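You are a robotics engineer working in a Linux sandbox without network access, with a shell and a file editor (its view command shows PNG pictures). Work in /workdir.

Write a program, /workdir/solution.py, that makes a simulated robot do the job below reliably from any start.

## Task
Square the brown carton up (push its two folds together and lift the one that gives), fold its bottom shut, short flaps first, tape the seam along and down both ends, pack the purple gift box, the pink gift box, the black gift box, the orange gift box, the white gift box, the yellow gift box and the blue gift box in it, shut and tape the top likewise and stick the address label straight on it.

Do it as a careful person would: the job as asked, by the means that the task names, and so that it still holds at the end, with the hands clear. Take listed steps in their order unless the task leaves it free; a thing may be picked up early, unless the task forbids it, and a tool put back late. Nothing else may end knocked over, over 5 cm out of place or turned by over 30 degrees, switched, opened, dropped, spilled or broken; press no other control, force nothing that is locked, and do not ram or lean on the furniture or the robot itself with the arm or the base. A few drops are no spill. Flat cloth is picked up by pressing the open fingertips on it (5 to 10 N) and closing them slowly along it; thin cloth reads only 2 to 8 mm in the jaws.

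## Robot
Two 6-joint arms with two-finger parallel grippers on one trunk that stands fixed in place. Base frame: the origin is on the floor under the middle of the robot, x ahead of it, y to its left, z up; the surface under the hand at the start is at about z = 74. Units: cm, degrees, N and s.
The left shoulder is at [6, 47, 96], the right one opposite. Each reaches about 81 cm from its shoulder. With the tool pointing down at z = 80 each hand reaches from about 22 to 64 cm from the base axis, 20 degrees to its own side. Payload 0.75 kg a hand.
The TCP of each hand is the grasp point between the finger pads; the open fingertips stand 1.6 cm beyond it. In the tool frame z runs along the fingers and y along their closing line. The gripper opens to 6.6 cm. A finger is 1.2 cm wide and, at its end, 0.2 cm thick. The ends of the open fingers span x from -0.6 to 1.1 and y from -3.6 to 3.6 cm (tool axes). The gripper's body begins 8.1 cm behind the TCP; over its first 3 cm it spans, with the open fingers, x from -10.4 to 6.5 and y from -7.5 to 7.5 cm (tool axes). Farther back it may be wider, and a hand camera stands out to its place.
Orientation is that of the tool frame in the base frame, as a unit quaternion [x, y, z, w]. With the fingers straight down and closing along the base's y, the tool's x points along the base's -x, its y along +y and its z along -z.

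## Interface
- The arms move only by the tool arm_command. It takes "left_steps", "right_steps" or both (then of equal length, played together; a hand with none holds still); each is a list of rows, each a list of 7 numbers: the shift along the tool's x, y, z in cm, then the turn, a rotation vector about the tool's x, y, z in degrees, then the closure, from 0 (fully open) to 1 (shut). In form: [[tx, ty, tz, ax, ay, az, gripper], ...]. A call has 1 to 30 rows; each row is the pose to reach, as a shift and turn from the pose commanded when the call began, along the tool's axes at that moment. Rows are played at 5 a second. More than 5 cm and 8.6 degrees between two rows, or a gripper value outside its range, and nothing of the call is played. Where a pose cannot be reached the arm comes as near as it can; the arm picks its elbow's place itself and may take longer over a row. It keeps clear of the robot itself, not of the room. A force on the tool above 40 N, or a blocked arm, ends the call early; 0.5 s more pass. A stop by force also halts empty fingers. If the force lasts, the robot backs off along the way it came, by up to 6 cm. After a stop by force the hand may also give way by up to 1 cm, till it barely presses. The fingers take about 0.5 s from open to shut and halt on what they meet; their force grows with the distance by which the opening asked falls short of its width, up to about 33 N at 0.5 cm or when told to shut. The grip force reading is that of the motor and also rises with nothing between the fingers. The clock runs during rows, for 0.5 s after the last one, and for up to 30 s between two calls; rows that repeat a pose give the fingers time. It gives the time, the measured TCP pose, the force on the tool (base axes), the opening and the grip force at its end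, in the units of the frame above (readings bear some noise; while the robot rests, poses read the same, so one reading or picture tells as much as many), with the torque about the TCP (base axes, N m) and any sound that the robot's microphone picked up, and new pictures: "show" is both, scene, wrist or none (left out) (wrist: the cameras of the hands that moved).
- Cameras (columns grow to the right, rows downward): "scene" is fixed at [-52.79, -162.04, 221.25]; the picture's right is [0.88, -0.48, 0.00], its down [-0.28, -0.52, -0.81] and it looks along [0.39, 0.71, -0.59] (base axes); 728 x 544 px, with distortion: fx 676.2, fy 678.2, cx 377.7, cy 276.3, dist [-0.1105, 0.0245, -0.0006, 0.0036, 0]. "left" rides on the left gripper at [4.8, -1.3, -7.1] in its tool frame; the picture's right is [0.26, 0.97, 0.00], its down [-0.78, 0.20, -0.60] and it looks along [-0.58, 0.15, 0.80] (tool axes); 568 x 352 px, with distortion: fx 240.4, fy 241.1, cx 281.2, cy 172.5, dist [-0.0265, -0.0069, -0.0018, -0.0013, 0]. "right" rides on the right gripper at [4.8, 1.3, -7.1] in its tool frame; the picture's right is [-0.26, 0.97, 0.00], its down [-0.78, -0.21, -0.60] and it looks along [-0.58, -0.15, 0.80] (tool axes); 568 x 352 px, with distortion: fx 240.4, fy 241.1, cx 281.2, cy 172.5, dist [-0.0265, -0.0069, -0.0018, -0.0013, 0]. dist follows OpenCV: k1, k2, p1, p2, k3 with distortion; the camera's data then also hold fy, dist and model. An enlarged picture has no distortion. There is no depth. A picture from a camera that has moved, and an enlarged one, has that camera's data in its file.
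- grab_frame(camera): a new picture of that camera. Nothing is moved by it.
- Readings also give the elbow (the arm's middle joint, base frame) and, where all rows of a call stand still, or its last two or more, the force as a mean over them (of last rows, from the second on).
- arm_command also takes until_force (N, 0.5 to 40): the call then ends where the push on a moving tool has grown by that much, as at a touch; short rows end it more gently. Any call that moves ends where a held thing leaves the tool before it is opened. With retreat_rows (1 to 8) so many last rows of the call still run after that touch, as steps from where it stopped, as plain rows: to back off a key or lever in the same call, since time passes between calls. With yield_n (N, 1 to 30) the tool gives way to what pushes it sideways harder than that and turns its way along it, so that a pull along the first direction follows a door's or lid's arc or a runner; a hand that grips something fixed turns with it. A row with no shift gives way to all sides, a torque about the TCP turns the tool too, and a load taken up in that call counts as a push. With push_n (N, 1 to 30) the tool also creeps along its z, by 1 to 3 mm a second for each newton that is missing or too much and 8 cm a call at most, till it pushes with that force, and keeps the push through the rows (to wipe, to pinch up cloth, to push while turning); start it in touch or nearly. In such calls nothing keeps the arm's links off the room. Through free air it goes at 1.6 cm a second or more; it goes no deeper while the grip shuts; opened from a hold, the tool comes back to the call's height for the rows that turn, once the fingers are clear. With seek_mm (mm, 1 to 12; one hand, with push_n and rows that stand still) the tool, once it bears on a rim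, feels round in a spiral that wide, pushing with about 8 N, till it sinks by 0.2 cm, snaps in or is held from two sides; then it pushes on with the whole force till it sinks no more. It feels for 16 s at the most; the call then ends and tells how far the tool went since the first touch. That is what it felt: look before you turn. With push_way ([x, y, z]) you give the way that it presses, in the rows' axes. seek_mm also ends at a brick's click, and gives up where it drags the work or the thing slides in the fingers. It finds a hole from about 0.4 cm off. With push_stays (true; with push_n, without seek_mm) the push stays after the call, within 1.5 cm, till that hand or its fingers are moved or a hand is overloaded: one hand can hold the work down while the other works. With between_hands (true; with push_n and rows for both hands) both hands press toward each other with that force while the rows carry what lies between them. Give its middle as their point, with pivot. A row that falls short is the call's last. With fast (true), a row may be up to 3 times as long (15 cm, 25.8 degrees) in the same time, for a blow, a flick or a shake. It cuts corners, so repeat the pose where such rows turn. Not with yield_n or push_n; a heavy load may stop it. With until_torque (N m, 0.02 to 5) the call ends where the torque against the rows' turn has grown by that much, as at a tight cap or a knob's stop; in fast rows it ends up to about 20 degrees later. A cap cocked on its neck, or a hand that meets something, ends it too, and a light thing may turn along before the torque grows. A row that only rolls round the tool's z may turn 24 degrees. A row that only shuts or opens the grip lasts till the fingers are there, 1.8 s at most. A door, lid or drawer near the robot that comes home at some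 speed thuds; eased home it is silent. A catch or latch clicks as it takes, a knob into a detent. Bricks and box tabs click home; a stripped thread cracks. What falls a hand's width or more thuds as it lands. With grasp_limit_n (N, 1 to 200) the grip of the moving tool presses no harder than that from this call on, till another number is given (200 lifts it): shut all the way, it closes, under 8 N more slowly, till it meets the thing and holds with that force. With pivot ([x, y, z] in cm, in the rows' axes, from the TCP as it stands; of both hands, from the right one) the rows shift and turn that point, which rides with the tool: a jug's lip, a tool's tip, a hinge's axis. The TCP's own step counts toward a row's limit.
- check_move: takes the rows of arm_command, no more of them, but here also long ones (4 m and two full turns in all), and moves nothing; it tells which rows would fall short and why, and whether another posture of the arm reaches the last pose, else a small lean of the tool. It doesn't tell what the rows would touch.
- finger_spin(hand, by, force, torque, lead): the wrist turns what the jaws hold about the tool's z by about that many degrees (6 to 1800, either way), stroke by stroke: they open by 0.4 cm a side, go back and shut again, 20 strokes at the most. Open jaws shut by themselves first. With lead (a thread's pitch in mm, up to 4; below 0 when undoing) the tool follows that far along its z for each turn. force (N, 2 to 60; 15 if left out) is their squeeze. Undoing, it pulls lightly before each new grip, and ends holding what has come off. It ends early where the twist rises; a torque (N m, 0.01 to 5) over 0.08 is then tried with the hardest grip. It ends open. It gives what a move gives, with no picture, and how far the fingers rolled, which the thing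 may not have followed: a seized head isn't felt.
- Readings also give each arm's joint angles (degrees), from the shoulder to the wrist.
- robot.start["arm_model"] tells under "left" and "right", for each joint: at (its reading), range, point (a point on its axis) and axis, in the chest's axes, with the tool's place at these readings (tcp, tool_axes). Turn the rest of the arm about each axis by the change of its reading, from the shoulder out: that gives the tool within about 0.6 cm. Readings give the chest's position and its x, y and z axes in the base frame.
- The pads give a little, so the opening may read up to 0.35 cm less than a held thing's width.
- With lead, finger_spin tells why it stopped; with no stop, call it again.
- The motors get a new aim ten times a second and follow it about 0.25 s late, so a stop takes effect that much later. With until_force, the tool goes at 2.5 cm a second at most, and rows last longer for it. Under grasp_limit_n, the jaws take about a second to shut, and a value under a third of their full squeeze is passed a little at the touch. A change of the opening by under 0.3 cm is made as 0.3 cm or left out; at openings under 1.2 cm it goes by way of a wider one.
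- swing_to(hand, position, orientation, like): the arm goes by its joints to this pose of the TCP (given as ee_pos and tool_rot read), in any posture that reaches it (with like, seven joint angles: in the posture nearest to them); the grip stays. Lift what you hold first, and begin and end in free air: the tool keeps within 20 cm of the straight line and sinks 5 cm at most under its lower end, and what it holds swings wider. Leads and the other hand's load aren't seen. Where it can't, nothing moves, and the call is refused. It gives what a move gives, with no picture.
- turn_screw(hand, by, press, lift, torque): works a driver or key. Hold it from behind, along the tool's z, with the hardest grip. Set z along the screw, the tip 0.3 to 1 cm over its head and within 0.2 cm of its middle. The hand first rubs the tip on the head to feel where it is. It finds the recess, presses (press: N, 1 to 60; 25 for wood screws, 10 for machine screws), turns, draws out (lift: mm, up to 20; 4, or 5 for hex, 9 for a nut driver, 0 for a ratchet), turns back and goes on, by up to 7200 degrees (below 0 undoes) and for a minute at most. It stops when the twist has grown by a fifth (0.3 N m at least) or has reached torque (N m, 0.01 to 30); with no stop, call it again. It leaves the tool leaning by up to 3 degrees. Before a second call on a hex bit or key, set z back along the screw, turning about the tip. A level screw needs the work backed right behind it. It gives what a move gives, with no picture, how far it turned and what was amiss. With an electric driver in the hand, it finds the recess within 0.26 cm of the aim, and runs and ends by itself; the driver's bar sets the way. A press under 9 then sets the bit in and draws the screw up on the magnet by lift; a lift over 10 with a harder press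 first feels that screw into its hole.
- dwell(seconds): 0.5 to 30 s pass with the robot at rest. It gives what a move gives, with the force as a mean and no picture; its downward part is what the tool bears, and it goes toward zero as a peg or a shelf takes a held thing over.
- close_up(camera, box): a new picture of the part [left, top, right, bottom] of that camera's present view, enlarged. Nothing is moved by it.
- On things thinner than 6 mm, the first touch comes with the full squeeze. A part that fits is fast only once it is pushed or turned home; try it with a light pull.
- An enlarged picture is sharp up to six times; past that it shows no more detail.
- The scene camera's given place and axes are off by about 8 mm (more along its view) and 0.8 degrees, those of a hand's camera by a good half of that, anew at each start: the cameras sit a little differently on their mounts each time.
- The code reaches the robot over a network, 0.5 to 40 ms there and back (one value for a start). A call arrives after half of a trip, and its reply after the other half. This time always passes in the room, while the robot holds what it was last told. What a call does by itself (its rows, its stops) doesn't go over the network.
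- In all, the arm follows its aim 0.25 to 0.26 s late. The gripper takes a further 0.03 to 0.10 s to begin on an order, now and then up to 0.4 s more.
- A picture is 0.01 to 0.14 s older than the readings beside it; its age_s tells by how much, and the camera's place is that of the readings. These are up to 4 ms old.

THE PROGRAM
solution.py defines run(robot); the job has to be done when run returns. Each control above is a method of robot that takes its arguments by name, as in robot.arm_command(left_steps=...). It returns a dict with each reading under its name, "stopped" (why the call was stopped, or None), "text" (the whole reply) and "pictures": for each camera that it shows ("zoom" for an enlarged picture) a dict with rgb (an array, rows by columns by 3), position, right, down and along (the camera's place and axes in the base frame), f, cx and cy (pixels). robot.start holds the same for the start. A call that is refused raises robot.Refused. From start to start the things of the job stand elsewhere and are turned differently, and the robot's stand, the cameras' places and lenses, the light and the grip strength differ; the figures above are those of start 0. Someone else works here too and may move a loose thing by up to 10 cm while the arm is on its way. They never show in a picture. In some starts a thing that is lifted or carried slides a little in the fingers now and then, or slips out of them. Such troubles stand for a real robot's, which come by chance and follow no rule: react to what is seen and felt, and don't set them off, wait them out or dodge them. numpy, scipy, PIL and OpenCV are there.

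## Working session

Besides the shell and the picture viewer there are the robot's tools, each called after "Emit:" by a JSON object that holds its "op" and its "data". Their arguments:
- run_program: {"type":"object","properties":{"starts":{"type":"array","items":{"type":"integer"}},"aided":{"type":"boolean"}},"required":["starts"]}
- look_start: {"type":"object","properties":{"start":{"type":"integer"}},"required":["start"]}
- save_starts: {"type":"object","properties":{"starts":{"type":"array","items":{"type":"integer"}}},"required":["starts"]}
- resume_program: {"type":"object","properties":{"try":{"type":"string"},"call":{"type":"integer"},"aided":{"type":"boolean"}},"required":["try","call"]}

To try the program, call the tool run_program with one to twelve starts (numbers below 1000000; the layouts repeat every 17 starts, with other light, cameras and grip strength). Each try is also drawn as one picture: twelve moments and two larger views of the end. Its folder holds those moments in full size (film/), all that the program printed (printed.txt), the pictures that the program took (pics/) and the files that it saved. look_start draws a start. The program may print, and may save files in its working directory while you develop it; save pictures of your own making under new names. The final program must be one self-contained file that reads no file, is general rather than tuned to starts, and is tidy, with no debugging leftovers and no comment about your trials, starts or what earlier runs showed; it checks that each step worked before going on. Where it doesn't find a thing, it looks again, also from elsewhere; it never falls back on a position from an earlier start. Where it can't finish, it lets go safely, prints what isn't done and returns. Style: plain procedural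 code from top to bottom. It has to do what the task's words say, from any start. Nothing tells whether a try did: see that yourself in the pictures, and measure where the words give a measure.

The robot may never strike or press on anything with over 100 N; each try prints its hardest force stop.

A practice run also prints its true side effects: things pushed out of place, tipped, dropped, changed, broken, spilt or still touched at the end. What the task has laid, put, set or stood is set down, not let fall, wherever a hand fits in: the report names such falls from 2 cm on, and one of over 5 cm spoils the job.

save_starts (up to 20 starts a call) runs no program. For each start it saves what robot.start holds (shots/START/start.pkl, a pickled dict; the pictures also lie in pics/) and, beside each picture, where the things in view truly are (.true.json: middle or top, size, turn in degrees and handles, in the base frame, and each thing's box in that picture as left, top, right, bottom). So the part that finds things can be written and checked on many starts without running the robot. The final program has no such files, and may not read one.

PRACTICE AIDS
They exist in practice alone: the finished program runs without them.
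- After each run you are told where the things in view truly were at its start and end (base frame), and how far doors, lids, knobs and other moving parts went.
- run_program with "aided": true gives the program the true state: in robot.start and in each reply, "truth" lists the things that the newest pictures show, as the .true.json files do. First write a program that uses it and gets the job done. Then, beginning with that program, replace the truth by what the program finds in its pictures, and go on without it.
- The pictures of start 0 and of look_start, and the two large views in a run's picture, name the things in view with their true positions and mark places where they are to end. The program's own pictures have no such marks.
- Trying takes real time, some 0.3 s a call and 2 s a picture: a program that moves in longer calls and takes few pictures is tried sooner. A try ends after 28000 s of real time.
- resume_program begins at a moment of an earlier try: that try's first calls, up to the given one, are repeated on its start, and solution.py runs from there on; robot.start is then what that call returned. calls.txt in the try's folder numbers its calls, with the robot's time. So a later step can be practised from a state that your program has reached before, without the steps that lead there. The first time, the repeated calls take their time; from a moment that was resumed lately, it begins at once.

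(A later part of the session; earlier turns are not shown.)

```bash
cd /workdir && cmp solution.py final_v167.py && echo same && wc solution.py && ls runs | tail -15 && ls runs/167_start452 && sed -n 160,370p runs/167_start452/calls.txt | cut -c1-150 | head -220
```

```text
same
  2689  17199 128919 solution.py
166_start449
166_start450
166_start451
167_start452
167_start453
167_start454
167_start455
167_start456
167_start457
167_start458
167_start459
167_start460
167_start461
167_start462
167_start463
calls.txt
film
film.png
pics
printed.txt
solution.py
160 256.8 s grab_frame
161 256.8 s close_up
162 258.8 s arm_command
163 260.3 s arm_command
164 261.9 s swing_to
165 263.5 s swing_to
166 265.3 s swing_to
167 271.8 s arm_command
168 273.1 s arm_command
169 279.6 s dwell
170 283.2 s arm_command
171 285.3 s swing_to
172 285.4 s grab_frame
173 287.3 s swing_to
174 287.4 s grab_frame
175 287.4 s close_up
176 289.8 s arm_command
177 290.9 s arm_command
178 292.9 s swing_to
179 294.6 s swing_to
180 296.9 s swing_to
181 301.0 s arm_command
182 302.6 s arm_command
183 304.1 s arm_command
184 305.3 s swing_to
185 309.8 s arm_command
186 311.3 s arm_command
187 311.3 s grab_frame
188 311.3 s close_up
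189 313.3 s arm_command
190 315.9 s swing_to
191 316.8 s swing_to
192 316.8 s grab_frame
193 316.9 s close_up
194 318.8 s arm_command
195 320.5 s arm_command
196 324.6 s arm_command
197 326.7 s arm_command
198 328.4 s arm_command
199 328.4 s grab_frame
200 328.4 s close_up
201 329.7 s arm_command
202 331.8 s arm_command
203 333.5 s arm_command
204 333.5 s grab_frame
205 333.6 s close_up
206 337.3 s swing_to
207 338.8 s swing_to
208 340.7 s swing_to
209 340.7 s grab_frame
210 340.7 s close_up
211 343.4 s arm_command
212 345.3 s arm_command
213 346.0 s arm_command
214 346.7 s arm_command
215 347.4 s arm_command
216 348.5 s arm_command
217 349.3 s arm_command
218 350.4 s arm_command
219 354.0 s arm_command
220 354.0 s grab_frame
221 354.0 s close_up
222 354.3 s grab_frame
223 354.4 s close_up
224 357.8 s arm_command
225 358.9 s arm_command
226 360.0 s arm_command
227 361.1 s arm_command
228 361.1 s grab_frame
229 361.1 s close_up
230 363.1 s arm_command
231 365.2 s arm_command
232 366.1 s arm_command
233 367.7 s arm_command
234 369.8 s arm_command
235 371.9 s arm_command
236 374.1 s arm_command
237 375.4 s arm_command
238 377.3 s arm_command
239 377.3 s grab_frame
240 377.4 s close_up
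241 379.4 s swing_to
242 380.5 s swing_to
243 382.8 s arm_command
244 384.1 s swing_to
245 385.7 s swing_to
246 387.0 s swing_to
247 388.0 s swing_to
248 388.0 s grab_frame
249 388.1 s close_up
250 390.4 s arm_command
251 391.5 s arm_command
252 392.6 s arm_command
253 393.5 s arm_command
254 394.3 s arm_command
255 395.6 s arm_command
256 396.8 s arm_command
257 397.7 s arm_command
258 399.8 s arm_command
259 406.4 s arm_command
260 407.1 s arm_command
261 407.1 s grab_frame
262 407.1 s close_up
263 408.9 s swing_to
264 410.6 s swing_to
265 412.6 s arm_command
266 413.3 s swing_to
267 414.0 s swing_to
268 415.6 s arm_command
269 416.4 s arm_command
270 416.5 s grab_frame
271 416.5 s close_up
272 419.3 s swing_to
273 419.3 s grab_frame
274 419.3 s close_up
275 420.7 s swing_to
276 420.7 s grab_frame
277 422.3 s swing_to
278 422.3 s grab_frame
279 424.3 s swing_to
280 426.0 s swing_to
281 426.0 s grab_frame
282 427.3 s swing_to
283 427.3 s close_up
284 434.3 s arm_command
285 437.1 s swing_to
286 438.8 s arm_command
287 440.6 s arm_command
288 443.5 s arm_command
289 444.8 s arm_command
290 447.3 s arm_command
291 448.9 s swing_to
292 448.9 s grab_frame
293 448.9 s close_up
294 450.3 s swing_to
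295 450.3 s grab_frame
296 452.3 s swing_to
297 452.3 s grab_frame
298 454.4 s swing_to
299 456.3 s swing_to
300 456.3 s grab_frame
301 458.0 s swing_to
302 458.0 s close_up
303 463.8 s arm_command
304 465.4 s swing_to
305 465.5 s grab_frame
306 465.5 s close_up
307 467.4 s arm_command
308 469.1 s arm_command
309 473.0 s arm_command
310 475.1 s arm_command
311 476.8 s arm_command
312 476.8 s grab_frame
313 476.8 s close_up
314 477.2 s grab_frame
315 477.2 s close_up
316 478.7 s swing_to
317 480.0 s arm_command
318 484.8 s arm_command
319 486.1 s arm_command
320 487.4 s arm_command
321 487.4 s grab_frame
322 487.4 s close_up
323 489.1 s swing_to
324 489.1 s grab_frame
325 490.6 s swing_to
326 490.6 s grab_frame
327 490.6 s close_up
328 491.9 s swing_to
329 491.9 s grab_frame
330 494.0 s swing_to
331 494.0 s grab_frame
332 495.6 s arm_command
333 497.1 s arm_command
334 499.8 s swing_to
335 502.1 s swing_to
336 503.4 s arm_command
337 504.5 s arm_command
338 510.7 s arm_command
339 512.2 s arm_command
340 513.3 s arm_command
341 515.1 s swing_to
342 515.1 s grab_frame
343 516.7 s swing_to
344 516.7 s grab_frame
345 516.7 s close_up
346 519.0 s arm_command
347 520.3 s swing_to
348 522.6 s swing_to
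349 523.7 s swing_to
350 524.6 s arm_command
351 525.9 s arm_command
352 528.0 s arm_command
353 534.6 s arm_command
354 537.1 s arm_command
355 538.6 s arm_command
356 540.6 s swing_to
357 540.6 s grab_frame
358 542.0 s swing_to
359 542.0 s grab_frame
360 542.0 s close_up
361 544.2 s arm_command
362 545.3 s arm_command
363 547.5 s swing_to
364 550.2 s swing_to
365 556.1 s arm_command
366 560.6 s dwell
367 562.3 s arm_command
368 564.4 s swing_to
369 564.4 s grab_frame
370 567.0 s swing_to
```

```bash
cd /workdir && sed -n 100,185p runs/167_start461/calls.txt | cut -c1-220; ls runs/167_start461/pics | grep png | head -80
```

```text
100 145.4 s arm_command
101 146.2 s arm_command
102 146.9 s arm_command
103 162.4 s dwell
104 165.8 s arm_command
105 167.5 s arm_command
106 169.4 s swing_to
107 169.4 s grab_frame
108 170.8 s swing_to
109 170.9 s grab_frame
110 170.9 s close_up
111 175.8 s arm_command
112 177.1 s swing_to
113 179.5 s swing_to
114 180.7 s swing_to
115 181.6 s arm_command
116 182.9 s arm_command
117 185.1 s arm_command
118 191.6 s arm_command
119 193.5 s arm_command
120 194.9 s arm_command
121 196.2 s arm_command
122 198.4 s swing_to
123 198.4 s grab_frame
124 199.5 s swing_to
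125 199.5 s grab_frame
126 199.6 s close_up
127 202.0 s arm_command
128 203.2 s swing_to
129 205.4 s swing_to
130 206.7 s arm_command
131 208.6 s arm_command
132 209.8 s arm_command
133 211.1 s arm_command
134 212.2 s arm_command
135 213.4 s swing_to
136 213.4 s grab_frame
137 215.5 s swing_to
138 215.6 s grab_frame
139 215.6 s close_up
140 217.2 s arm_command
141 218.6 s arm_command
142 220.2 s swing_to
143 221.4 s swing_to
144 223.3 s swing_to
145 229.9 s arm_command
146 231.6 s arm_command
147 232.3 s swing_to
148 233.0 s swing_to
149 239.6 s dwell
150 243.3 s arm_command
151 245.5 s swing_to
152 245.5 s grab_frame
153 247.5 s swing_to
154 247.5 s grab_frame
155 247.6 s close_up
156 249.8 s arm_command
157 250.9 s arm_command
158 252.6 s swing_to
159 254.8 s swing_to
160 261.4 s arm_command
161 262.7 s arm_command
162 269.3 s dwell
163 272.8 s arm_command
164 275.0 s swing_to
165 275.0 s grab_frame
166 277.1 s swing_to
167 277.1 s grab_frame
168 277.1 s close_up
169 279.5 s arm_command
170 280.6 s arm_command
171 282.4 s swing_to
172 284.1 s swing_to
173 286.6 s swing_to
174 290.7 s arm_command
175 292.4 s arm_command
176 293.9 s arm_command
177 295.0 s swing_to
178 299.6 s arm_command
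179 301.1 s arm_command
180 301.1 s grab_frame
181 301.2 s close_up
182 303.0 s arm_command
183 304.5 s swing_to
184 306.7 s swing_to
185 306.7 s grab_frame
000_left.png
000_right.png
000_scene.png
003_scene.png
004_zoom.png
005_zoom.png
006_zoom.png
008_left.png
010_left.png
013_left.png
015_left.png
017_left.png
020_left.png
022_left.png
024_left.png
028_right.png
030_right.png
032_right.png
035_right.png
037_right.png
039_right.png
042_right.png
044_right.png
050_left.png
052_right.png
053_zoom.png
058_right.png
063_right.png
066_right.png
073_right.png
078_left.png
083_left.png
087_left.png
094_left.png
124_left.png
126_right.png
127_zoom.png
143_left.png
145_right.png
146_zoom.png
157_left.png
159_right.png
160_zoom.png
176_left.png
178_right.png
179_zoom.png
190_left.png
193_right.png
194_zoom.png
207_right.png
208_zoom.png
212_right.png
213_zoom.png
220_left.png
221_zoom.png
226_left.png
227_zoom.png
236_left.png
237_zoom.png
238_left.png
239_zoom.png
244_left.png
245_zoom.png
256_left.png
257_zoom.png
270_left.png
271_zoom.png
284_left.png
285_zoom.png
295_right.png
296_zoom.png
298_left.png
301_right.png
302_zoom.png
304_left.png
306_right.png
318_left.png
320_right.png
321_zoom.png
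334_left.png
```

```bash
cd /workdir && ls runs/167_start452/pics | grep png | sed -n 45,130p | tr '\n' ' '; cat w/mos.py; cat odd.sh; ls runs/167_start461; cat runs/167_start461/printed.txt | head
```

```text
181_left.png 183_right.png 184_zoom.png 197_left.png 199_right.png 200_zoom.png 214_right.png 215_zoom.png 219_right.png 220_zoom.png 227_left.png 228_zoom.png 232_left.png 233_zoom.png 237_left.png 238_zoom.png 249_left.png 250_zoom.png 251_left.png 252_zoom.png 257_left.png 258_zoom.png 269_left.png 270_zoom.png 279_left.png 280_zoom.png 293_left.png 294_zoom.png 303_right.png 304_zoom.png 306_right.png 307_zoom.png 309_right.png 311_left.png 314_right.png 316_zoom.png 326_right.png 327_zoom.png 329_right.png 331_left.png 334_right.png 337_zoom.png 340_right.png 341_zoom.png 347_left.png 348_zoom.png 349_left.png 350_zoom.png 357_right.png 358_zoom.png 360_left.png 362_right.png 363_zoom.png 365_left.png 367_right.png 379_left.png 381_right.png 382_zoom.png 395_left.png 397_right.png 398_zoom.png 407_left.png 409_right.png 410_zoom.png 416_left.png 420_left.png 423_left.png 430_left.png 431_zoom.png 438_left.png 442_left.png 446_left.png 453_left.png 454_zoom.png 461_left.png 465_left.png 468_left.png 475_left.png 476_zoom.png 481_left.png 486_left.png 489_left.png 496_left.png 497_zoom.png 502_right.png 506_right.png import sys
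from PIL import Image, ImageDraw
args=sys.argv[1:]
cols=int(args[0]); scale=float(args[1]); files=args[2:]
ims=[Image.open(f).convert('RGB') for f in files]
w=max(i.size[0] for i in ims); h=max(i.size[1] for i in ims)
w,h=int(w*scale),int(h*scale)
rows=(len(ims)+cols-1)//cols
M=Image.new('RGB',(w*cols,h*rows))
for j,(i,f) in enumerate(zip(ims,files)):
    i=i.resize((int(i.size[0]*scale),int(i.size[1]*scale)),Image.LANCZOS)
    ImageDraw.Draw(i).text((3,3),f.split('/')[-1][:-4],fill=(0,255,0))
    M.paste(i,((j%cols)*w,(j//cols)*h))
M.save('/workdir/w/m.png')
#!/bin/bash
# usage: odd.sh RUN : one line a start, with whatever was out of the ordinary
for d in /workdir/runs/$(printf %03d $1)_start*; do f=$d/printed.txt
echo "$(basename $d): $(grep -c 'ALL DONE' $f) done; t=$(grep '^==' $f | tail -1 | sed 's/.*t=//; s/ .*//'); gun $(grep -c '^gun' $f) tape $(grep -c '^tape' $f) insp $(grep -c '^inspect' $f) gl $(grep -c '^glance' $f) pk $(grep -c '^packed' $f) | $(grep '^lies' $f | sed 's/  */ /g' | tr '\n' ' ') $(grep -E '^(stopped|LOST|While|TROUBLE|Traceback)' $f | grep -v 'changed by as much' | sed 's/stopped: stopped//; s/(the readings.*//; s/; the commanded.*//' | cut -c1-170 | tr '\n' ';')"
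done
calls.txt
film
film.png
pics
printed.txt
solution.py
```

```bash
cd /workdir && grep -n "^def " solution.py | tr '\n' ' ' | cut -c1-9000
```

```text
24:def vec(*values): 28:def unit(v): 33:def turn(axis, degrees): 37:def pose(position, axes=None): 45:def inv(T): 49:def apply(T, points): 53:def rotvec(R): 57:def from_rotvec(v): 61:def tool_axes(along, closing): 68:def heading(degrees): 72:def bearing_of(direction): 76:def wrap(degrees, period=360.0): 80:def blend(A, B, t): 85:def rot_x(d): 90:def rot_y(d): 95:def rot_z(d): 100:def arm_frames(hand, q): 111:def arm_postures(hand, T): 148:def joint_lines(hand, q): 159:def torques(axes, points, place, force): 163:def lead(hand, q, slack, press): 176:def motor_angles(hand): 180:def joints(hand): 184:def at(hand): 188:def motor_pose(hand, q): 193:def opening(hand): 197:def goal(hand): 201:def shifted(T, shift): 205:def lag(hand, point=TIP): 209:def put(point, place, axes): 214:def lean(direction, degrees): 218:def posture(hand, T, near): 226:def call(name, **arguments): 233:def begin(robot): 240:def swing(hand, q): 252:def halt(stopped): 261:def steps_needed(starts, ends, cm, degrees): 267:def within_reach(hand, T): 273:def next_row(hand, last, T, press): 282:def plan_rows(ways, cm, degrees, press): 300:def move(left=None, right=None, cm=3.0, degrees=6.5, press=None, hold=0, **options): 318:def land(hand, T): 323:def fingers(hand, closure, rows=3, **options): 328:def follow(hand, way): 347:def prism(T, outline, low, high): 353:def block(T, low, high): 357:def drum(T, centre, radius, low, high, corners=32): 362:def stand_solids(margin=0.0): 366:def fence_off_neighbour(edge=-62.0): 370:def furnish(): 378:def hand_balls(hand): 388:def balls_along(first, last, count, radius): 392:def arm_balls(hand, q): 401:def other(hand):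 405:def ruler(blocks): 419:def blocks_but(ignore): 423:def gauge(hand, ignore=()): 437:def sweep(a, b): 442:def lever(hand, q): 448:def stops_between(hand, first, last, count): 459:def route(hand, first, last): 479:def glide(hand, first, last): 494:def travel(hand, q): 507:def rate(hand, ways, ignore=(), reach=12.0, gap=1.5): 521:def choose(hand, ways, ignore=(), reach=12.0, gap=1.5): 528:def set_out(hand, ways, ignore=(), reach=12.0, gap=1.5): 535:def set_out_both(ways, ignore=(), reach=12.0, gap=1.5): 554:def facing(hand, place, along, roll=0.0): 565:def view_of(picture, hand=None): 581:def eye_of(view): 589:def mount_cameras(): 596:def project(view, points): 606:def rays(view, pixels): 613:def sight(view, points): 622:def sample(image, pixels): 628:def faces_of(solid): 637:def hidden(points, eye, solids, skin=0.06): 649:def edge_marks(solids, view, spacing, others=()): 671:def corners_of(solids): 675:def marked(corners, marks, further=0.0): 680:def edge_profiles(view, corners, marks, reach): 691:def match_edges(view, corners, marks, reach): 702:def improve(misses, x, start, spread, trust, widths): 715:def fit_edges(views, model, start, spread, reaches=(8, 5, 3, 2), spacing=7, others=(), ties=list): 747:def edge_maps(tone, slack): 759:def sectors_of(along): 763:def scale_at(view, point): 768:def edge_scores(view, maps, solids, moves, spacing, others): 780:def disc(reach, step): 785:def search(views, model, guesses, reach, step=0.4, others=()): 797:def varied(numbers, index, changes): 801:def nudge(numbers): 806:def flat_pose(x, y, yaw, z=TABLE): 816:def gift_pose(x, y, yaw, tipped=False, rise=0.0): 821:def gift_at(B): 825:def gift_solids(*place): 829:def flat_solids(x, y, yaw): 836:def gun_solids(T): 845:def gun_pose(x, y, yaw, pitch=0.0, roll=0.0, rise=0.0): 850:def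 lying_gun_solids(*place): 854:def feeder_solids(x, y, yaw): 860:def easel_solids(x, y, yaw): 878:def look(hand): 882:def zoom(point, radius): 892:def peek(hand, target, bearing=0.0, tilt=15.0, roll=0.0, distance=30.0): 906:def stand_aside(hand, points): 922:def landmarks(view): 930:def crossings(views, pairs, lines): 941:def pair_up(views): 956:def rig(views, errors): 967:def plan_edges(views, height, others, cells): 983:def spot(views, model, height, yaws, others, near=(50, 0), reach=70, count=1): 1009:def seeing(views, point, others): 1015:def tints_at(view, points): 1023:def is_brown(tints): 1027:def gift_tint(views, place, others): 1041:def unlikeness(tint, colour): 1049:def find_gifts(views, names, others, near=(50, 0), reach=70, lies=((),)): 1066:def find(views, name, others, near=(50, 0), reach=70): 1079:def gun_colours(view): 1089:def colour_scores(views, maps, points, kinds): 1099:def handle_redness(views, place): 1105:def gun_by_colour(views, maps, handles, lie): 1124:def find_fallen_gun(views, others): 1143:def find_things(views): 1156:def solids_at(places): 1160:def calibrate(views): 1184:def front_edge(views): 1193:def note(name, place): 1205:def survey(): 1245:def lying_about(but=()): 1250:def look_around(hand, name, reach, style): 1263:def gifts_near(views, name, reach, carton, fallen): 1275:def find_again(hand, name, views, fallen=False): 1295:def still_there(hand, name, views): 1305:def title(name): 1309:def gift_grip(slope, quarter, twist=0.0): 1314:def from_above(T, height): 1318:def grasp_ways(name, slope, twist=0): 1329:def held_gift(hand, expected): 1339:def close_on(hand, name, slope, twist=0): 1357:def take_gift(hand, name, slope): 1375:def turn_gift(hand, name, slope, twist): 1385:def let_go(hand, closure, rise=8.0): 1391:def ways_down(hand, B):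 1395:def setting_ways(hand, K, B, approach): 1400:def set_gift(hand, name, K, B, approach): 1422:def free_spots(hand, name, busy): 1432:def hand_for(name): 1436:def roomiest_grip(name): 1452:def move_aside(name, busy): 1490:def upright_pose(x, y, yaw): 1494:def carton_pose(x, y, yaw, shear=0.0): 1501:def carton_now(): 1505:def in_carton(place, margin=0.0): 1511:def hinge_of(flap, shear=0.0): 1519:def carton_parts(x, y, yaw, shear, *angles): 1530:def carton_solids(*numbers): 1534:def index_of(name): 1538:def expect(**changes): 1547:def angle_of(flap): 1551:def fit_carton(views, reach, unsure): 1563:def inspect(reach=3.0, instead=(), **unsure): 1582:def glance(view, **unsure): 1598:def workplace(): 1602:def anvil_way(F, along): 1608:def pusher(F, along, flip, x, z, slope=12.0): 1613:def pusher_way(F, along, flip, first=2.0, push=3.2): 1624:def fold_places(F, ignore): 1634:def drag_ways(hand, F, G): 1644:def squaring_place(): 1661:def make_room(place): 1674:def far_off(place): 1678:def find_flat(): 1684:def lay_ready(): 1701:def break_folds(F, along, flip, height, firm): 1720:def press_over(F, way): 1730:def square(): 1759:def standing_way(C, S, flip, slant): 1772:def standing_ways(C, place): 1776:def stand_up(): 1797:def set_straight(): 1822:def tipping_way(hand, C, L, flip, swing_): 1835:def tip_over(): 1860:def on_flap(flap, angles, radii, along=0.0, side=1): 1867:def inward(flap): 1871:def short_way(flap, rolls, last, along=0.0): 1880:def back_out(way, flap): 1885:def crease_short_flaps(): 1903:def long_ways(flap, last=110): 1912:def holding_ways(first, along): 1924:def hold_both(): 1946:def fold_long_flaps(): 1958:def fold_short_top_flaps(): 1976:def fold_top_flaps(): 2005:def gun_in_tool(droop, x=0.25, z=1.4, roll=0.0, pitch=0.0): 2010:def gun_grip(raised, K): 2015:def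 holds_gun(): 2019:def carry_gun(numbers): 2027:def held_gun(): 2043:def lifting_way(slope, droop): 2051:def gun_at_home(): 2056:def let_gun_swing(droop): 2071:def dragging_ways(G): 2084:def drag_gun(): 2098:def lift_gun(droop): 2121:def put_gun_back(): 2140:def rolling_over_ways(G, fall): 2151:def lay_gun_over(): 2173:def bring_gun_home(): 2185:def take_gun(): 2193:def rolling(x, z, slope, y=0.0): 2199:def roll(*places): 2203:def backing_ways(): 2212:def roller_lag(): 2216:def sits_well(): 2221:def bear_on_end(x, z, slope, push, snug): 2234:def tape_left_end(push): 2250:def tape_top(first, last): 2263:def tape_holds(): 2277:def stroke_down(slopes, start, push, snug): 2290:def tape_right_end(height, push): 2309:def tape_seam(height, push): 2331:def tape_tints(view, spots): 2345:def end_shows_tape(view, end, length=5.0): 2355:def untaped(): 2369:def tape_shut(): 2396:def splay_ways(flap): 2406:def splay_long_flaps(): 2418:def ways_in(hand, B): 2428:def berth_pose(name): 2433:def packing_grip(name): 2444:def lies_in(hand, name): 2460:def pack(name): 2472:def pack_all(): 2489:def label_sheet(L, bends): 2497:def label_grip(pitch, slant, flip, slid=np.eye(4)): 2502:def unprinted(view, point): 2508:def offered_label(pulled=0.0, aside=0.0, yaw=0.0, bend=0.0): 2515:def find_label(): 2528:def peeling_way(G, lie): 2535:def laying_way(G): 2543:def carry_label(way, cm): 2550:def held_label(slant, flip): 2567:def laying_ways(slant, flip, slid=np.eye(4)): 2571:def take_label(): 2600:def dab(axes, x, y, depth=0.8): 2605:def press_label(axes, places): 2613:def label_lies(): 2625:def stick_label(): 2657:def put_down(hand): 2669:def clear_away(): 2679:def run(robot): 
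```

```bash
cd /workdir && sed -n 1855,2400p solution.py
```

```text
    raise Trouble("could not turn the carton over")


# ---------------------------------------------------------------- flaps

def on_flap(flap, angles, radii, along=0.0, side=1):
    """Places for a fingertip beside a flap at these angles: outside it (side 1) or inside (-1), `along` the carton's x or y."""
    H = carton_now() @ hinge_of(flap, angle_of("shear"))[0]
    along *= np.cross(FLAPS[flap], UP).sum()
    return [apply(H, rot_x(-angle) @ (along, -0.5 * side, radius)) for angle, radius in np.broadcast(angles, radii)]


def inward(flap):
    return carton_now()[:3, :3] @ FLAPS[flap]


def short_way(flap, rolls, last, along=0.0):
    """A shut hand folds a short flap, and on into the carton; on the way it turns from the first roll to the second."""
    angles, way = np.linspace(min(angle_of(flap), 0) - 20, last, 20), []
    for angle, place in zip(angles, on_flap(flap, angles, np.interp(angles, (20, 80), (7.0, 6.0)), along)):
        axes = tool_axes(-UP, rot_z(np.interp(angle, (35, 100), rolls)) @ inward(flap))
        way.append(put(TIP, place, turn(np.cross(inward(flap), UP), np.interp(angle, (0, 90, 165), (30, 20, -12))) @ axes))
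    return [shifted(way[0], 2 * UP - 2 * inward(flap))] + way


def back_out(way, flap):
    """The way back from a folded short flap."""
    return way[11:][::-1] + [shifted(way[11], 7 * UP - 2 * inward(flap))]


def crease_short_flaps():
    """Folds both short flaps so far in that they stay shut."""
    for attempt in range(3):
        for hand in HANDS:
            fingers(hand, 1.0)
        ways = lambda hand, along: [short_way(hand + "hand", rolls, 170, along) for rolls in ((0, -58), (-180, -122))]
        along = max((0, -1, -2, -4), key=lambda along: min(rate("right", ways("right", along), (*SHELL, "left"))[0], 0.5))
        left, right = set_out_both({hand: ways(hand, along) for hand in HANDS}, SHELL)
        move(left[1:], right[1:], cm=1.0)
        call("dwell", seconds=6)
        move(back_out(left, "lefthand"), back_out(right, "righthand"))
        expect(lefthand=92, righthand=92, shear=0)
        inspect(lefthand=(0, 110), righthand=(0, 110))
        if min(angle_of("lefthand"), angle_of("righthand")) > 84:
            return
    raise Trouble("the short flaps would not stay down")


def long_ways(flap, last=110):
    """A shut hand folds a long flap from outside, and ends bearing on it."""
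    angles = np.linspace(min(angle_of(flap), 0) - 20, last, 16)
    ways = [[put(TIP, place, tool_axes(lean(rot_z(slant) @ inward(flap), slope), flip * np.cross(inward(flap), UP)))
             for place in on_flap(flap, angles, 6.0, -2.5)]
            for slope, slant in ((36, 0), (44, 0), (44, 15), (44, 30), (52, 30)) for flip in (1, -1)]
    return [[shifted(way[0], 2 * UP - inward(flap))] + way for way in ways]


def holding_ways(first, along):
    """The open left hand brings the far flap down with one finger; the other one lands on the near flap."""
    ways = []
    for slope, slant, flip in [(slope, slant, flip) for slope in (48, 56) for slant in (38, 50) for flip in (1, -1)]:
        way_in = rot_z(slant) @ inward("far")
        across = np.cross(way_in, UP)
        way = [put(TIP, place + 3.45 * across, tool_axes(lean(way_in, slope), flip * across))
               for place in on_flap("far", np.linspace(first, 95, 8), 6.6, along)]
        ways.append([shifted(way[0], 3 * UP - 2 * way_in)] + way + [shifted(way[-1], -1.6 * UP)])
    return ways


def hold_both():
    """While the right hand keeps the near flap down, the left one takes over both long flaps. Tells if they stay down."""
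    tip, outward = apply(goal("right"), TIP), -inward("near")
    flatter = put(TIP, (*tip[:2], carton_now()[2, 3] + HALF[2] - 0.7), turn(np.cross(UP, outward), 18) @ goal("right")[:3, :3])
    move(shifted(goal("left"), 10 * UP - 5 * inward("far")), flatter)
    expect(near=90, far=45)
    fingers("left", 0.0)
    move(left=set_out("left", holding_ways(25, 8.5) + holding_ways(25, 7.0), SHELL, gap=0.5)[1:], cm=1.0)
    expect(far=90)
    move(right=shifted(goal("right"), 10 * UP + 8 * outward))
    glance(look("right"), near=(34, 94))
    if angle_of("near") <= 70:
        glance(peek("right", apply(carton_now(), (0, 0, TOP)), -65, 35), near=(34, 94))
    STATE["left"]["busy"] = angle_of("near") > 70
    if STATE["left"]["busy"]:
        expect(near=90)
    else:
        move(left=shifted(goal("left"), 10 * UP - 5 * inward("far")))
        inspect(6.0, near=(0, 90), far=(0, 90))
    return STATE["left"]["busy"]


def fold_long_flaps():
    """Folds both long flaps at once, so that the light carton stays where it is."""
    for attempt in range(3):
        for hand in HANDS:
            fingers(hand, 1.0)
        left, right = set_out_both(dict(left=long_ways("far"), right=long_ways("near")), SHELL, gap=0.8)
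        move(left[1:], right[1:], cm=1.0)
        if hold_both():
            return
    raise Trouble("the long flaps would not stay down")


def fold_short_top_flaps():
    """Creases the right short flap; the left one lies on the gift boxes and has to be held. Gives the left hand's pose over it."""
    for hand in HANDS:
        fingers(hand, 1.0)
    ignore = ("walls", "lefthand", "righthand")
    lefts = [short_way("lefthand", (roll, roll), 96, 4.0) for roll in (45, 65, -160, 20, -135)]
    rights = [short_way("righthand", (roll, roll), 170, along) for along in (3.0, 0.0, -3.0) for roll in (58, -58, 122, 40)]
    in_line = rate("right", rights[:8], (*ignore, "left"), gap=0.8)[0] > 0.4
    left, right = set_out_both(dict(left=lefts, right=rights[:8] if in_line else rights), ignore, gap=0.8)
    move(left[1:], right[1:], cm=1.0)
    call("dwell", seconds=10)
    move(right=back_out(right, "righthand"))
    clamp = put(TIP, apply(left[-1], TIP), turn(inward("lefthand") + 0.5 * inward("near"), -16) @ left[-1][:3, :3])
    move(left=[clamp, shifted(clamp, -2.2 * UP)], cm=0.7)
    expect(lefthand=98, righthand=96)
    return shifted(clamp, 12 * UP - 4 * inward("lefthand"))


def fold_top_flaps():
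    """Folds the short flaps, then the near long one, which keeps them down, and last the far one."""
    for attempt in range(3):
        above = fold_short_top_flaps()
        glance(peek("right", apply(carton_now(), (5, 0, TOP)), -65, 35), righthand=(40, 110))
        if angle_of("righthand") > 82:
            way = set_out("right", long_ways("near"), SHELL, gap=0.8)
            if move(right=way[1:], cm=1.0):
                break
            move(right=way[::-1])
        move(left=above)
        inspect(6.0, near=(-70, 60), lefthand=(20, 110), righthand=(20, 110))
    else:
        raise Trouble("the top flaps would not go down")
    expect(near=90)
    move(left=above)
    move(left=set_out("left", long_ways("far"), SHELL, gap=0.8)[1:], cm=1.0)
    if not hold_both():
        fold_long_flaps()


# ---------------------------------------------------------------- taping

GRIP, NOSE, GUN_WEIGHT = vec(-7.5, -1.72, 0.0), vec(15.3, 0.0, -2.9), 4.5
HANGING = vec(0.8, 1.2, 0.0, 0.0)
# Pressing on the top or on the right end, the arm gives way toward the far side, so it aims beside the seam.
BESIDE = -0.9


def gun_in_tool(droop, x=0.25, z=1.4, roll=0.0, pitch=0.0):
    """The tape gun in the tool's frame: at a droop of 90 degrees it hangs along the fingers."""
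    return pose((x, 0, z), rot_y(droop + 180) @ from_rotvec((roll, 0, pitch))) @ pose(-GRIP)


def gun_grip(raised, K):
    """The tool's pose on the tape gun at its home, raised about its nose."""
    return gun_pose(*GUN["home"]) @ pose(NOSE, rot_y(raised)) @ pose(-NOSE) @ inv(K)


def holds_gun():
    return 1.6 < opening("right") < 3.4


def carry_gun(numbers):
    K = gun_in_tool(*numbers)
    balls = np.array([(x, -1.72, 0, 2.2) for x in (-14, -11, -4)] + [(*ROLLER, 2.8), (10.5, -3.5, 0, 2.8)]
                     + [(*(ROLL + 3 * heading(60 * k)), 3.0) for k in range(6)])
    GUN["seat"] = numbers
    STATE["right"].update(held=np.column_stack([apply(K, balls[:, :3]), balls[:, 3]]), load=(apply(K, (2, 0, 0)), 0.6 * GUN_WEIGHT * UP))


def held_gun():
    """Tells if the tape gun is in the right hand, and notes how it sits there where the cameras show that clearly."""
    if not holds_gun():
        return False
    STATE["right"]["held"] = np.zeros((0, 4))
    T, best = at("right"), (0.42, GUN["seat"])
    views = [look("left"), zoom(apply(T @ gun_in_tool(*GUN["seat"]), ROLL), 22)]
    for change in (0, -8, 8, -17, 17):
        numbers, errors, share = fit_edges(views, lambda x: gun_solids(T @ gun_in_tool(*x)), (GUN["seat"][0] + change, *HANGING),
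                                           (8, 0.3, 0.3, 1, 1), (16, 10, 6, 4, 3, 2), others=blocks_but(["gun"]))
        if errors[0] < 1.0:
            best = max(best, (share - abs(change) / 100, numbers), key=lambda item: item[0])
    carry_gun(best[1])
    return True


def lifting_way(slope, droop):
    """The way down to the tape gun's handle, up with it, and over to where it will hang straight down at this droop."""
    G = gun_pose(*PLACES["gun"])
    T = G @ inv(gun_in_tool(slope if G[2, 2] > 0 else 180 - slope))
    high, hanging = T[:3, 3] + 22.8 * UP + G[:3, 0] * (8, 8, 0), tool_axes(np.cross(G[:3, 1], UP), G[:3, 1] * (1, 1, 0))
    return from_above(T, 8) + [pose(high, T[:3, :3]), pose(high, hanging @ gun_in_tool(droop)[:3, :3].T)]


def gun_at_home():
    place = PLACES["gun"]
    return len(place) == 3 and np.hypot(*(place - GUN["home"])[:2]) < 3.5 and abs(wrap(place[2] - GUN["home"][2])) < 20


def let_gun_swing(droop):
    """Eases the grip, so that the tape gun swings down to this droop; if it falls short, again with the hand turned on
    by as much as the fingers' friction holds it back. Tells if it is still held."""
    for attempt in range(2):
        fingers("right", 1.0, 8, grasp_limit_n=10)
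        fingers("right", 1.0, 6, grasp_limit_n=200)
        if not held_gun():
            return False
        turned = [goal("right") @ pose((0, 0, 0), rot_y(-more)) for more in (13, 9)]
        further = [T for T in turned if posture("right", T, joints("right"))[1] > 0]
        if attempt or GUN["seat"][0] > droop - 0.5 or not further or not move(right=further[0]):
            return True
        carry_gun(vec(droop + 2, *HANGING))


def dragging_ways(G):
    """The hand comes down on the handle or the roller of the lying tape gun, and draws that toward the gun's home."""
    holds = [(point, side * G[:3, 1]) for point in (GRIP, HANDLE - 3 * X) for side in (1, -1)]
    holds += [(ROLLER, heading(bearing)) for bearing in range(0, 360, 30)]
    outward, ways = unit((G[:3, 3] - SHOULDER["right"]) * (1, 1, 0)), []
    for slope, (point, across) in [(slope, hold) for slope in (0, 18, 35, -20, 50) for hold in holds]:
        T = pose(apply(G, point) + 0.6 * UP, tool_axes(lean(outward, slope), across))
        back = vec(*(GUN["home"][:2] - T[:2, 3]), 0)
        drawn = shifted(T, 0.3 * UP + unit(back) * min(np.linalg.norm(back), 20))
        ways.append(from_above(T, 8) + [drawn, shifted(drawn, 8 * UP)])
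    return ways


def drag_gun():
    """Draws the tape gun along the table from a place where it cannot be lifted."""
    merit, _, way, q = rate("right", dragging_ways(gun_pose(*PLACES["gun"])), ["gun"], reach=8, gap=0.8)
    if merit < -1.0:
        raise Trouble("the tape gun is out of reach")
    travel("right", q)
    move(right=way[1], cm=1.5)
    fingers("right", 1.0, 5, grasp_limit_n=200)
    move(right=way[2], cm=1.0)
    note("gun", PLACES["gun"] + np.pad((at("right") - way[1])[:2, 3], (0, len(PLACES["gun"]) - 2)))
    let_go("right", 0.0, 8.0)
    find_again("right", "gun", [], fallen=True)


def lift_gun(droop):
    """Takes the tape gun by its handle, and lets it swing round in the fingers to this droop. Tells if it hangs there."""
    fingers("right", 0.2)
    slopes, at_home = (20, 10, 0, 35, -15, 50, -35), gun_at_home()
    merit, number, way, q = rate("right", [lifting_way(slope, droop) for slope in slopes], ["gun"], reach=25, gap=0.8)
    if merit < -1.0:
        drag_gun()
        return False
    travel("right", q)
    if len(PLACES["gun"]) == 3 and not still_there("right", "gun", [look("right"), zoom(vec(*PLACES["gun"][:2], TABLE), 20)]):
        GUN["home"] = PLACES["gun"] if at_home and len(PLACES["gun"]) == 3 else GUN["home"]
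        return False
    way = lifting_way(slopes[number], droop)
    move(right=[shifted(way[1], 3 * UP), way[1]], cm=1.5)
    fingers("right", 1.0, 5, grasp_limit_n=200)
    STATE["right"]["halted"], GUN["seat"] = way[1], vec(droop + 4, *HANGING)
    del ROOM["gun"], PLACES["gun"]
    if holds_gun() and move(right=way[2:], cm=2.0) and let_gun_swing(droop):
        return True
    put_gun_back()
    return False


def put_gun_back():
    """Stands the tape gun on its nose and lays it down, letting it swing back in the fingers. If it is lost, it is looked for."""
    if held_gun():
        seat, lying = GUN["seat"], lambda slope: vec(slope, *GUN["seat"][1:3], 0, 0)
        ways = [[gun_grip(raised * t, gun_in_tool(*(t * seat + (1 - t) * lying(slope)))) for t in np.linspace(1, 0, 8)]
                for raised in (70, 60) for slope in (20, 5, 35)]
        STATE["right"]["held"] = np.zeros((0, 4))
        way, q = choose("right", [[shifted(way[0], 5 * UP)] + way for way in ways], gap=0.8)
        carry_gun(seat)
        travel("right", q)
        if holds_gun() and move(right=way[1], cm=1.5):
            STATE["right"]["load"] = None
            move(right=way[2:], cm=1.5)
    kept = holds_gun()
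    let_go("right", 0.0, 8.0 * (at("right")[2, 3] < TABLE + 22))
    note("gun", GUN["home"] if kept else vec(*STATE["right"]["halted"][:2, 3], 0))
    find_again("right", "gun", [look("right"), zoom(vec(*PLACES["gun"][:2], TABLE), 22)], fallen=not kept)


def rolling_over_ways(G, fall):
    """The open hand comes down on the handle of the tape gun that stands on its roll, and rolls it over in this direction."""
    foot, ways = vec(*(apply(G, ROLL) + 2.5 * fall)[:2], TABLE), []
    for angle, x, slope, flip in [(a, x, s, f) for a in (70, 55, 42) for x in (1, 3.5, -3) for s in (0, 20, -20, 40, -40) for f in (1, -1)]:
        along = turn(G[:3, 2], slope) @ tool_axes(G[:3, 2], -UP)[:, 1]
        T = put((0.25, 0, 0.4), apply(G, HANDLE + x * X), tool_axes(along, flip * G[:3, 2]))
        way = [pose(foot + 0.3 * t * UP, turn(np.cross(UP, fall), t * angle)) @ pose(-foot) @ T for t in np.linspace(0, 1, 5)]
        ways.append([T @ pose((0, 0, -8))] + way + [way[-1] @ pose((0, 0, -7))])
    return ways


def lay_gun_over():
    """Lays the tape gun over where it stands on its roll: onto its side plate, unless there is only room on the other side."""
    G, options = gun_pose(*PLACES["gun"]), []
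    fingers("right", 0.0)
    for side in (1, -1):
        fall = -side * unit(G[:3, 2] * (1, 1, 0))
        landing = np.array([(*(apply(G, point) + 8.3 * fall)[:2], TABLE + 3, radius)
                            for point, radius in ((ROLL, 5.0), (HANDLE, 3.0), (ROLLER, 2.0))])
        merit, _, way, q = rate("right", rolling_over_ways(G, fall), ["gun"], reach=8, gap=0.5)
        options.append((min(merit, 0.3) + min(ruler(blocks_but(("gun", "table")))(landing).min(), 0) / 8 + 0.1 * side, way, q))
    merit, way, q = max(options, key=lambda option: option[0])
    if merit < -2:
        raise Trouble("the tape gun is out of reach")
    travel("right", q)
    move(right=way[1], cm=1.5)
    fingers("right", 1.0, 5, grasp_limit_n=200)
    move(right=way[2:-1], cm=1.0, degrees=4)
    fingers("right", 0.0)
    move(right=goal("right") @ pose((0, 0, -7)), cm=0.7)
    find_again("right", "gun", [], fallen=True)


def bring_gun_home():
    """Sees to it that the tape gun lies on its side plate, where it belongs."""
    for attempt in range(8):
        if gun_at_home() or attempt > 4 and len(PLACES["gun"]) == 3:
            return
        if abs(gun_pose(*PLACES["gun"])[2, 2]) < 0.6:
            lay_gun_over()
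        elif lift_gun(86):
            put_gun_back()
    raise Trouble("could not lay the tape gun back in its place")


def take_gun():
    for attempt in range(5):
        bring_gun_home()
        if lift_gun(139):
            return
    raise Trouble("could not pick up the tape gun")


def rolling(x, z, slope, y=0.0):
    """The tool's pose that has the roller's axis at this place of the carton, z counted from its top, with the handle ahead."""
    axes = rot_z(-angle_of("shear")) @ np.column_stack([rot_y(-slope) @ -X, rot_y(-slope) @ UP, Y])
    return carton_now() @ put(ROLLER, (x, y + GUN["aside"], TOP + z), axes) @ inv(gun_in_tool(*GUN["seat"]))


def roll(*places):
    move(right=[rolling(*place) for place in places], cm=0.7, degrees=4)


def backing_ways():
    """The open left hand stands against the left end wall."""
    ways = []
    for slope, flip in [(slope, flip) for slope in (35, 25, 45, 15) for flip in (1, -1)]:
        T = carton_now() @ put(TIP, (-HALF[0] - 0.4, 0, TOP - 3), rot_z(-angle_of("shear")) @ tool_axes(lean(X, slope), flip * Y))
        ways.append([shifted(T, 6 * UP - 2.5 * inward("lefthand")), shifted(T, -1.5 * inward("lefthand")), T])
    return ways


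def roller_lag():
    return carton_now()[:3, :3].T @ lag("right", apply(gun_in_tool(*GUN["seat"]), ROLLER))


def sits_well():
    """Looks how the tape gun sits in the fingers now, and tells if it can be worked so."""
    return held_gun() and 124 < GUN["seat"][0] < 160


def bear_on_end(x, z, slope, push, snug):
    """Takes the roller to this place at an end wall, and on inward till the arm lags by `push`. Gives the x that it ends at.
    A level tape gun tips as it pries the jaws wider than `snug`, which the hand makes up for."""
    end = np.sign(x)
    while True:
        tipped = 11 * np.clip(opening("right") - snug, 0, 0.35) * np.cos(np.radians(slope))
        roll((x, z + tipped - np.clip(roller_lag()[2], -0.3, 0.8), slope, BESIDE * (end > 0)))
        short = push - end * roller_lag()[0]
        if short < 0.15 or opening("right") > snug + 0.24 or abs(x) < (10.5 if end > 0 else 7.0):
            return x
        x -= end * min(short + 0.15, 0.7)


def tape_left_end(push):
    stroke = [rolling(-16, -4.8, 88), rolling(-9.3, -4.8, 88), rolling(-9, 0, 78), rolling(12, 0, 78)]
    merit, _, _, q = rate("right", [[rolling(x, z, 88)] + stroke for x, z in ((-17.5, -1), (-17, -3), (-16, -4.5))], (*SHELL, "left"))
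    if merit < -0.9:
        raise Trouble("the left end of the carton is out of reach")
    travel("right", q)
    if not sits_well():
        return False
    roll((-16, -4.8, 88), (-14, -4.8, 88))
    x, snug = -9.6, opening("right")
    for z in (-4.9, -3.0, -1.2):
        x = bear_on_end(x, z, 88, push, snug)
    roll((x, -0.2, 88), (-12.5, 0.3, 86), (-13, 1.5, 86), (-12.5, 3, 82))
    return sits_well()


def tape_top(first, last):
    """Sets the roller on the seam and runs it along in short runs. Tells if it was felt to bear on the top all the way."""
    landing, depth = np.clip(first, -9.5, 9.5), -0.6
    roll((landing, 3, 78), (landing, depth, 78, BESIDE))
    for x in (first, *np.arange(first + 3, last, 5), last):
        if roller_lag()[2] < 0.5 or abs(roller_lag()[0]) > 2.5:
            move(right=shifted(goal("right"), 5 * UP))
            return False
        depth = np.clip(depth + roller_lag()[2] - 1.7, -1.8, 0.4)
        roll((x - roller_lag()[0], depth, 78, BESIDE))
    return True


def tape_holds():
    """Eases both hands off the flaps and looks whether the tape keeps them down; if not, they rise together,
    and the left hand presses them down again."""
    holding = goal("left")
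    move(shifted(at("left"), 2.5 * UP), shifted(goal("right"), 4 * UP))
    glance(look("left"), near=(58, 90), far=(58, 90))
    angles = angle_of("near"), angle_of("far")
    holds = min(angles) > 76 or max(angles) > 85
    expect(near=90, far=90)
    if not holds:
        move(left=holding, cm=1.0)
    return holds


def stroke_down(slopes, start, push, snug):
    """Runs the roller down the right end wall from this height. Tells if it bore on the wall all the way, and not on the top edge."""
    x = 13.0
    roll((15, start, slopes[0], BESIDE))
    for z, share in ((start, 0), (start, 0), (-2.9, 0.33), (-4.6, 0.67), (-5.9, 1)):
        x = bear_on_end(x, z, slopes[0] + share * (slopes[1] - slopes[0]), push, snug)
        if z > -3 and (roller_lag()[0] < 0.7 or roller_lag()[2] > 1.25):
            roll((15, 1.0, slopes[0], BESIDE))
            return False
    move(right=shifted(goal("right"), 5 * inward("lefthand")), cm=0.7)
    return True


def tape_right_end(height, push):
    """Runs the tape down the right end, with the tape gun as level as can be, while the left hand backs the carton."""
    backing, snug = set_out("left", backing_ways(), SHELL), opening("right")
    move(left=backing[1:], cm=1.0)
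    slopes = ((-6, -6), (-5, 0), (-2, 4), (2, 8), (8, 13), (15, 19), (24, 26))
    strokes = [[(18, height + 4, first), (16, height, first), (11, height - 0.5, first), (11, -6.4, last), (16, -6.4, last)]
               for first, last in slopes]
    merit, number, _, q = rate("right", [[rolling(*place, BESIDE) for place in stroke] for stroke in strokes], SHELL, reach=6, gap=1.0)
    if merit < -0.3:
        raise Trouble("the right end of the carton is out of reach")
    travel("right", q)
    if sits_well():
        roll((16.5, height, slopes[number][0], BESIDE))
        for lower in (0, 0.7, 1.5):
            if stroke_down(slopes[number], height - lower, push, snug):
                break
    move(backing[1::-1], [rolling(20, -4, 35), rolling(25, -3, 70)], cm=1.0, degrees=5)


def tape_seam(height, push):
    """Runs the tape up the left end, along the seam and down the right end. The left hand lets go once the tape holds the flaps."""
    for attempt in range(4):
        take_gun()
        if tape_left_end(push + 0.8):
            glance(look("left"))
            if tape_top(-11.3, -9) and (attempt == 3 or tape_holds()):
                break
        put_gun_back()
    else:
        raise Trouble("could not set the tape on the seam")
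    move(left=shifted(goal("left"), 3 * UP - 12 * inward("far") - 3 * inward("lefthand")))
    STATE["left"]["busy"] = False
    if tape_top(-9, 11.5):
        roll((12, 4, 78))
        CARTON["taped"] = True
        glance(look("left"))
        tape_right_end(height, push)
    put_gun_back()
    bring_gun_home()


def tape_tints(view, spots):
    """By how much the seam is more orange at each of these spots than such board beside it as is lit alike."""
    def orange_and_red(spot_, across):
        points = apply(carton_now(), [spot_ + side * y * Y for y in across for side in (-1, 1)])
        return tints_at(view, points)[0] @ np.array([(1, -0.5, 0), (2 / 3, -1 / 3, 1)]).T

    def excess(orange, red):
        return orange - np.median(board[np.argsort(np.abs(board[:, 1] - red))[:6 + len(spots) // 3], 0])

    board = np.vstack([orange_and_red(spot_, (4.8, 5.4, 6.0, 6.6)) for spot_ in spots])
    seams = [orange_and_red(spot_, (0.7, 1.1, 1.5)) for spot_ in spots]
    return np.array([excess(*np.median(seam, 0)) if len(seam) > 2 and len(board) > len(spots) else 0.0 for seam in seams])


def end_shows_tape(view, end, length=5.0):
    """Tells if this view faces the left (-1) or right (1) end wall, and shows the tape running so far down it without a gap."""
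    edge = vec(end * (HALF[0] + BOARD), 0, TOP)
    if end * unit(apply(inv(carton_now()), view["eye"][:3, 3]) - edge)[0] < 0.42:
        return False
    depths = np.linspace(0.8, 5.0, 43)
    tints = tape_tints(view, [edge - depth * UP for depth in depths])
    return (tints > np.maximum(0.42 * grey_closing(tints, 13), 0.1))[depths <= length].all()


def untaped():
    """Looks at the seam, and gives those of its parts where no tape is seen."""
    views, spots = inspect(), [vec(x, 0, TOP + 0.1) for x in np.arange(-11, 11.1, 2)]
    checks = dict(left=lambda: any(end_shows_tape(view, -1) for view in views),
                  corner=lambda: any(end_shows_tape(view, 1, 1.5) for view in views),
                  right=lambda: any(end_shows_tape(view, 1) for view in views),
                  top=lambda: np.max([tape_tints(view, spots) for view in views], 0).min() > 0.12)
    for part, hand, x, bearing, tilt in (("left", "left", -12, 0, 50), ("left", "left", -12, 25, 60), ("right", "right", 12, -80, 55),
                                         ("right", "right", 12, -60, 45), ("top", "left", 0, 70, 35), ("top", "right", 0, 50, 40)):
        if not checks[part]():
            views.append(peek(hand, apply(carton_now(), (x, 0, 3)), bearing, tilt, distance=27))
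    return [part for part, check in checks.items() if not check()]


def tape_shut():
    """Tapes the seam that the left hand holds shut; and again, a little aside and harder, where any of the tape is missing."""
    bare = []
    for aside, push in ((0.0, 1.6), (0.8, 1.8), (-0.6, 1.8), (1.5, 2.0), (-1.3, 2.1), (0.0, 2.1)):
        GUN["aside"], height = aside, -2.0 if bare and "corner" not in bare else -0.7
        if bare and set(bare) <= {"corner", "right"}:
            take_gun()
            tape_right_end(height, push)
            put_gun_back()
            bring_gun_home()
        else:
            if bare:
                fold_long_flaps()
            tape_seam(height, push)
        bare = untaped()
        if not bare:
            return
    raise Trouble("the tape would not stick all along")


# ---------------------------------------------------------------- packing

# Places in the carton, and the layer. They leave room for the right short flap to swing down.
BERTHS = ((-4.6, 3.2, 0), (-4.6, -3.2, 0), (2.0, 3.2, 0), (2.0, -3.2, 0), (-5.5, 3.2, 1), (-5.5, -3.2, 1), (-0.2, 0.0, 1))
FLOOR = 3 * BOARD - HALF[2]


def splay_ways(flap):
    """A shut hand bends a long flap outward from inside."""
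    ways = []
    for slope, slant, flip in [(slope, slant, flip) for slope in (8, 14) for slant in (0, 0.2, 0.35) for flip in (1, -1)]:
        axes = tool_axes(lean(inward(flap), slope) + slant * inward("lefthand"), flip * inward("lefthand"))
```

```bash
cd /workdir/runs/167_start452/pics && python3 /workdir/w/mos.py 4 0.5 219_right.png 220_zoom.png 228_zoom.png 233_zoom.png 238_zoom.png 250_zoom.png 252_zoom.png 258_zoom.png 270_zoom.png 280_zoom.png 294_zoom.png 304_zoom.png 307_zoom.png 316_zoom.png 327_zoom.png 337_zoom.png 341_zoom.png 348_zoom.png 350_zoom.png 358_zoom.png
```

```text
(no output)
```

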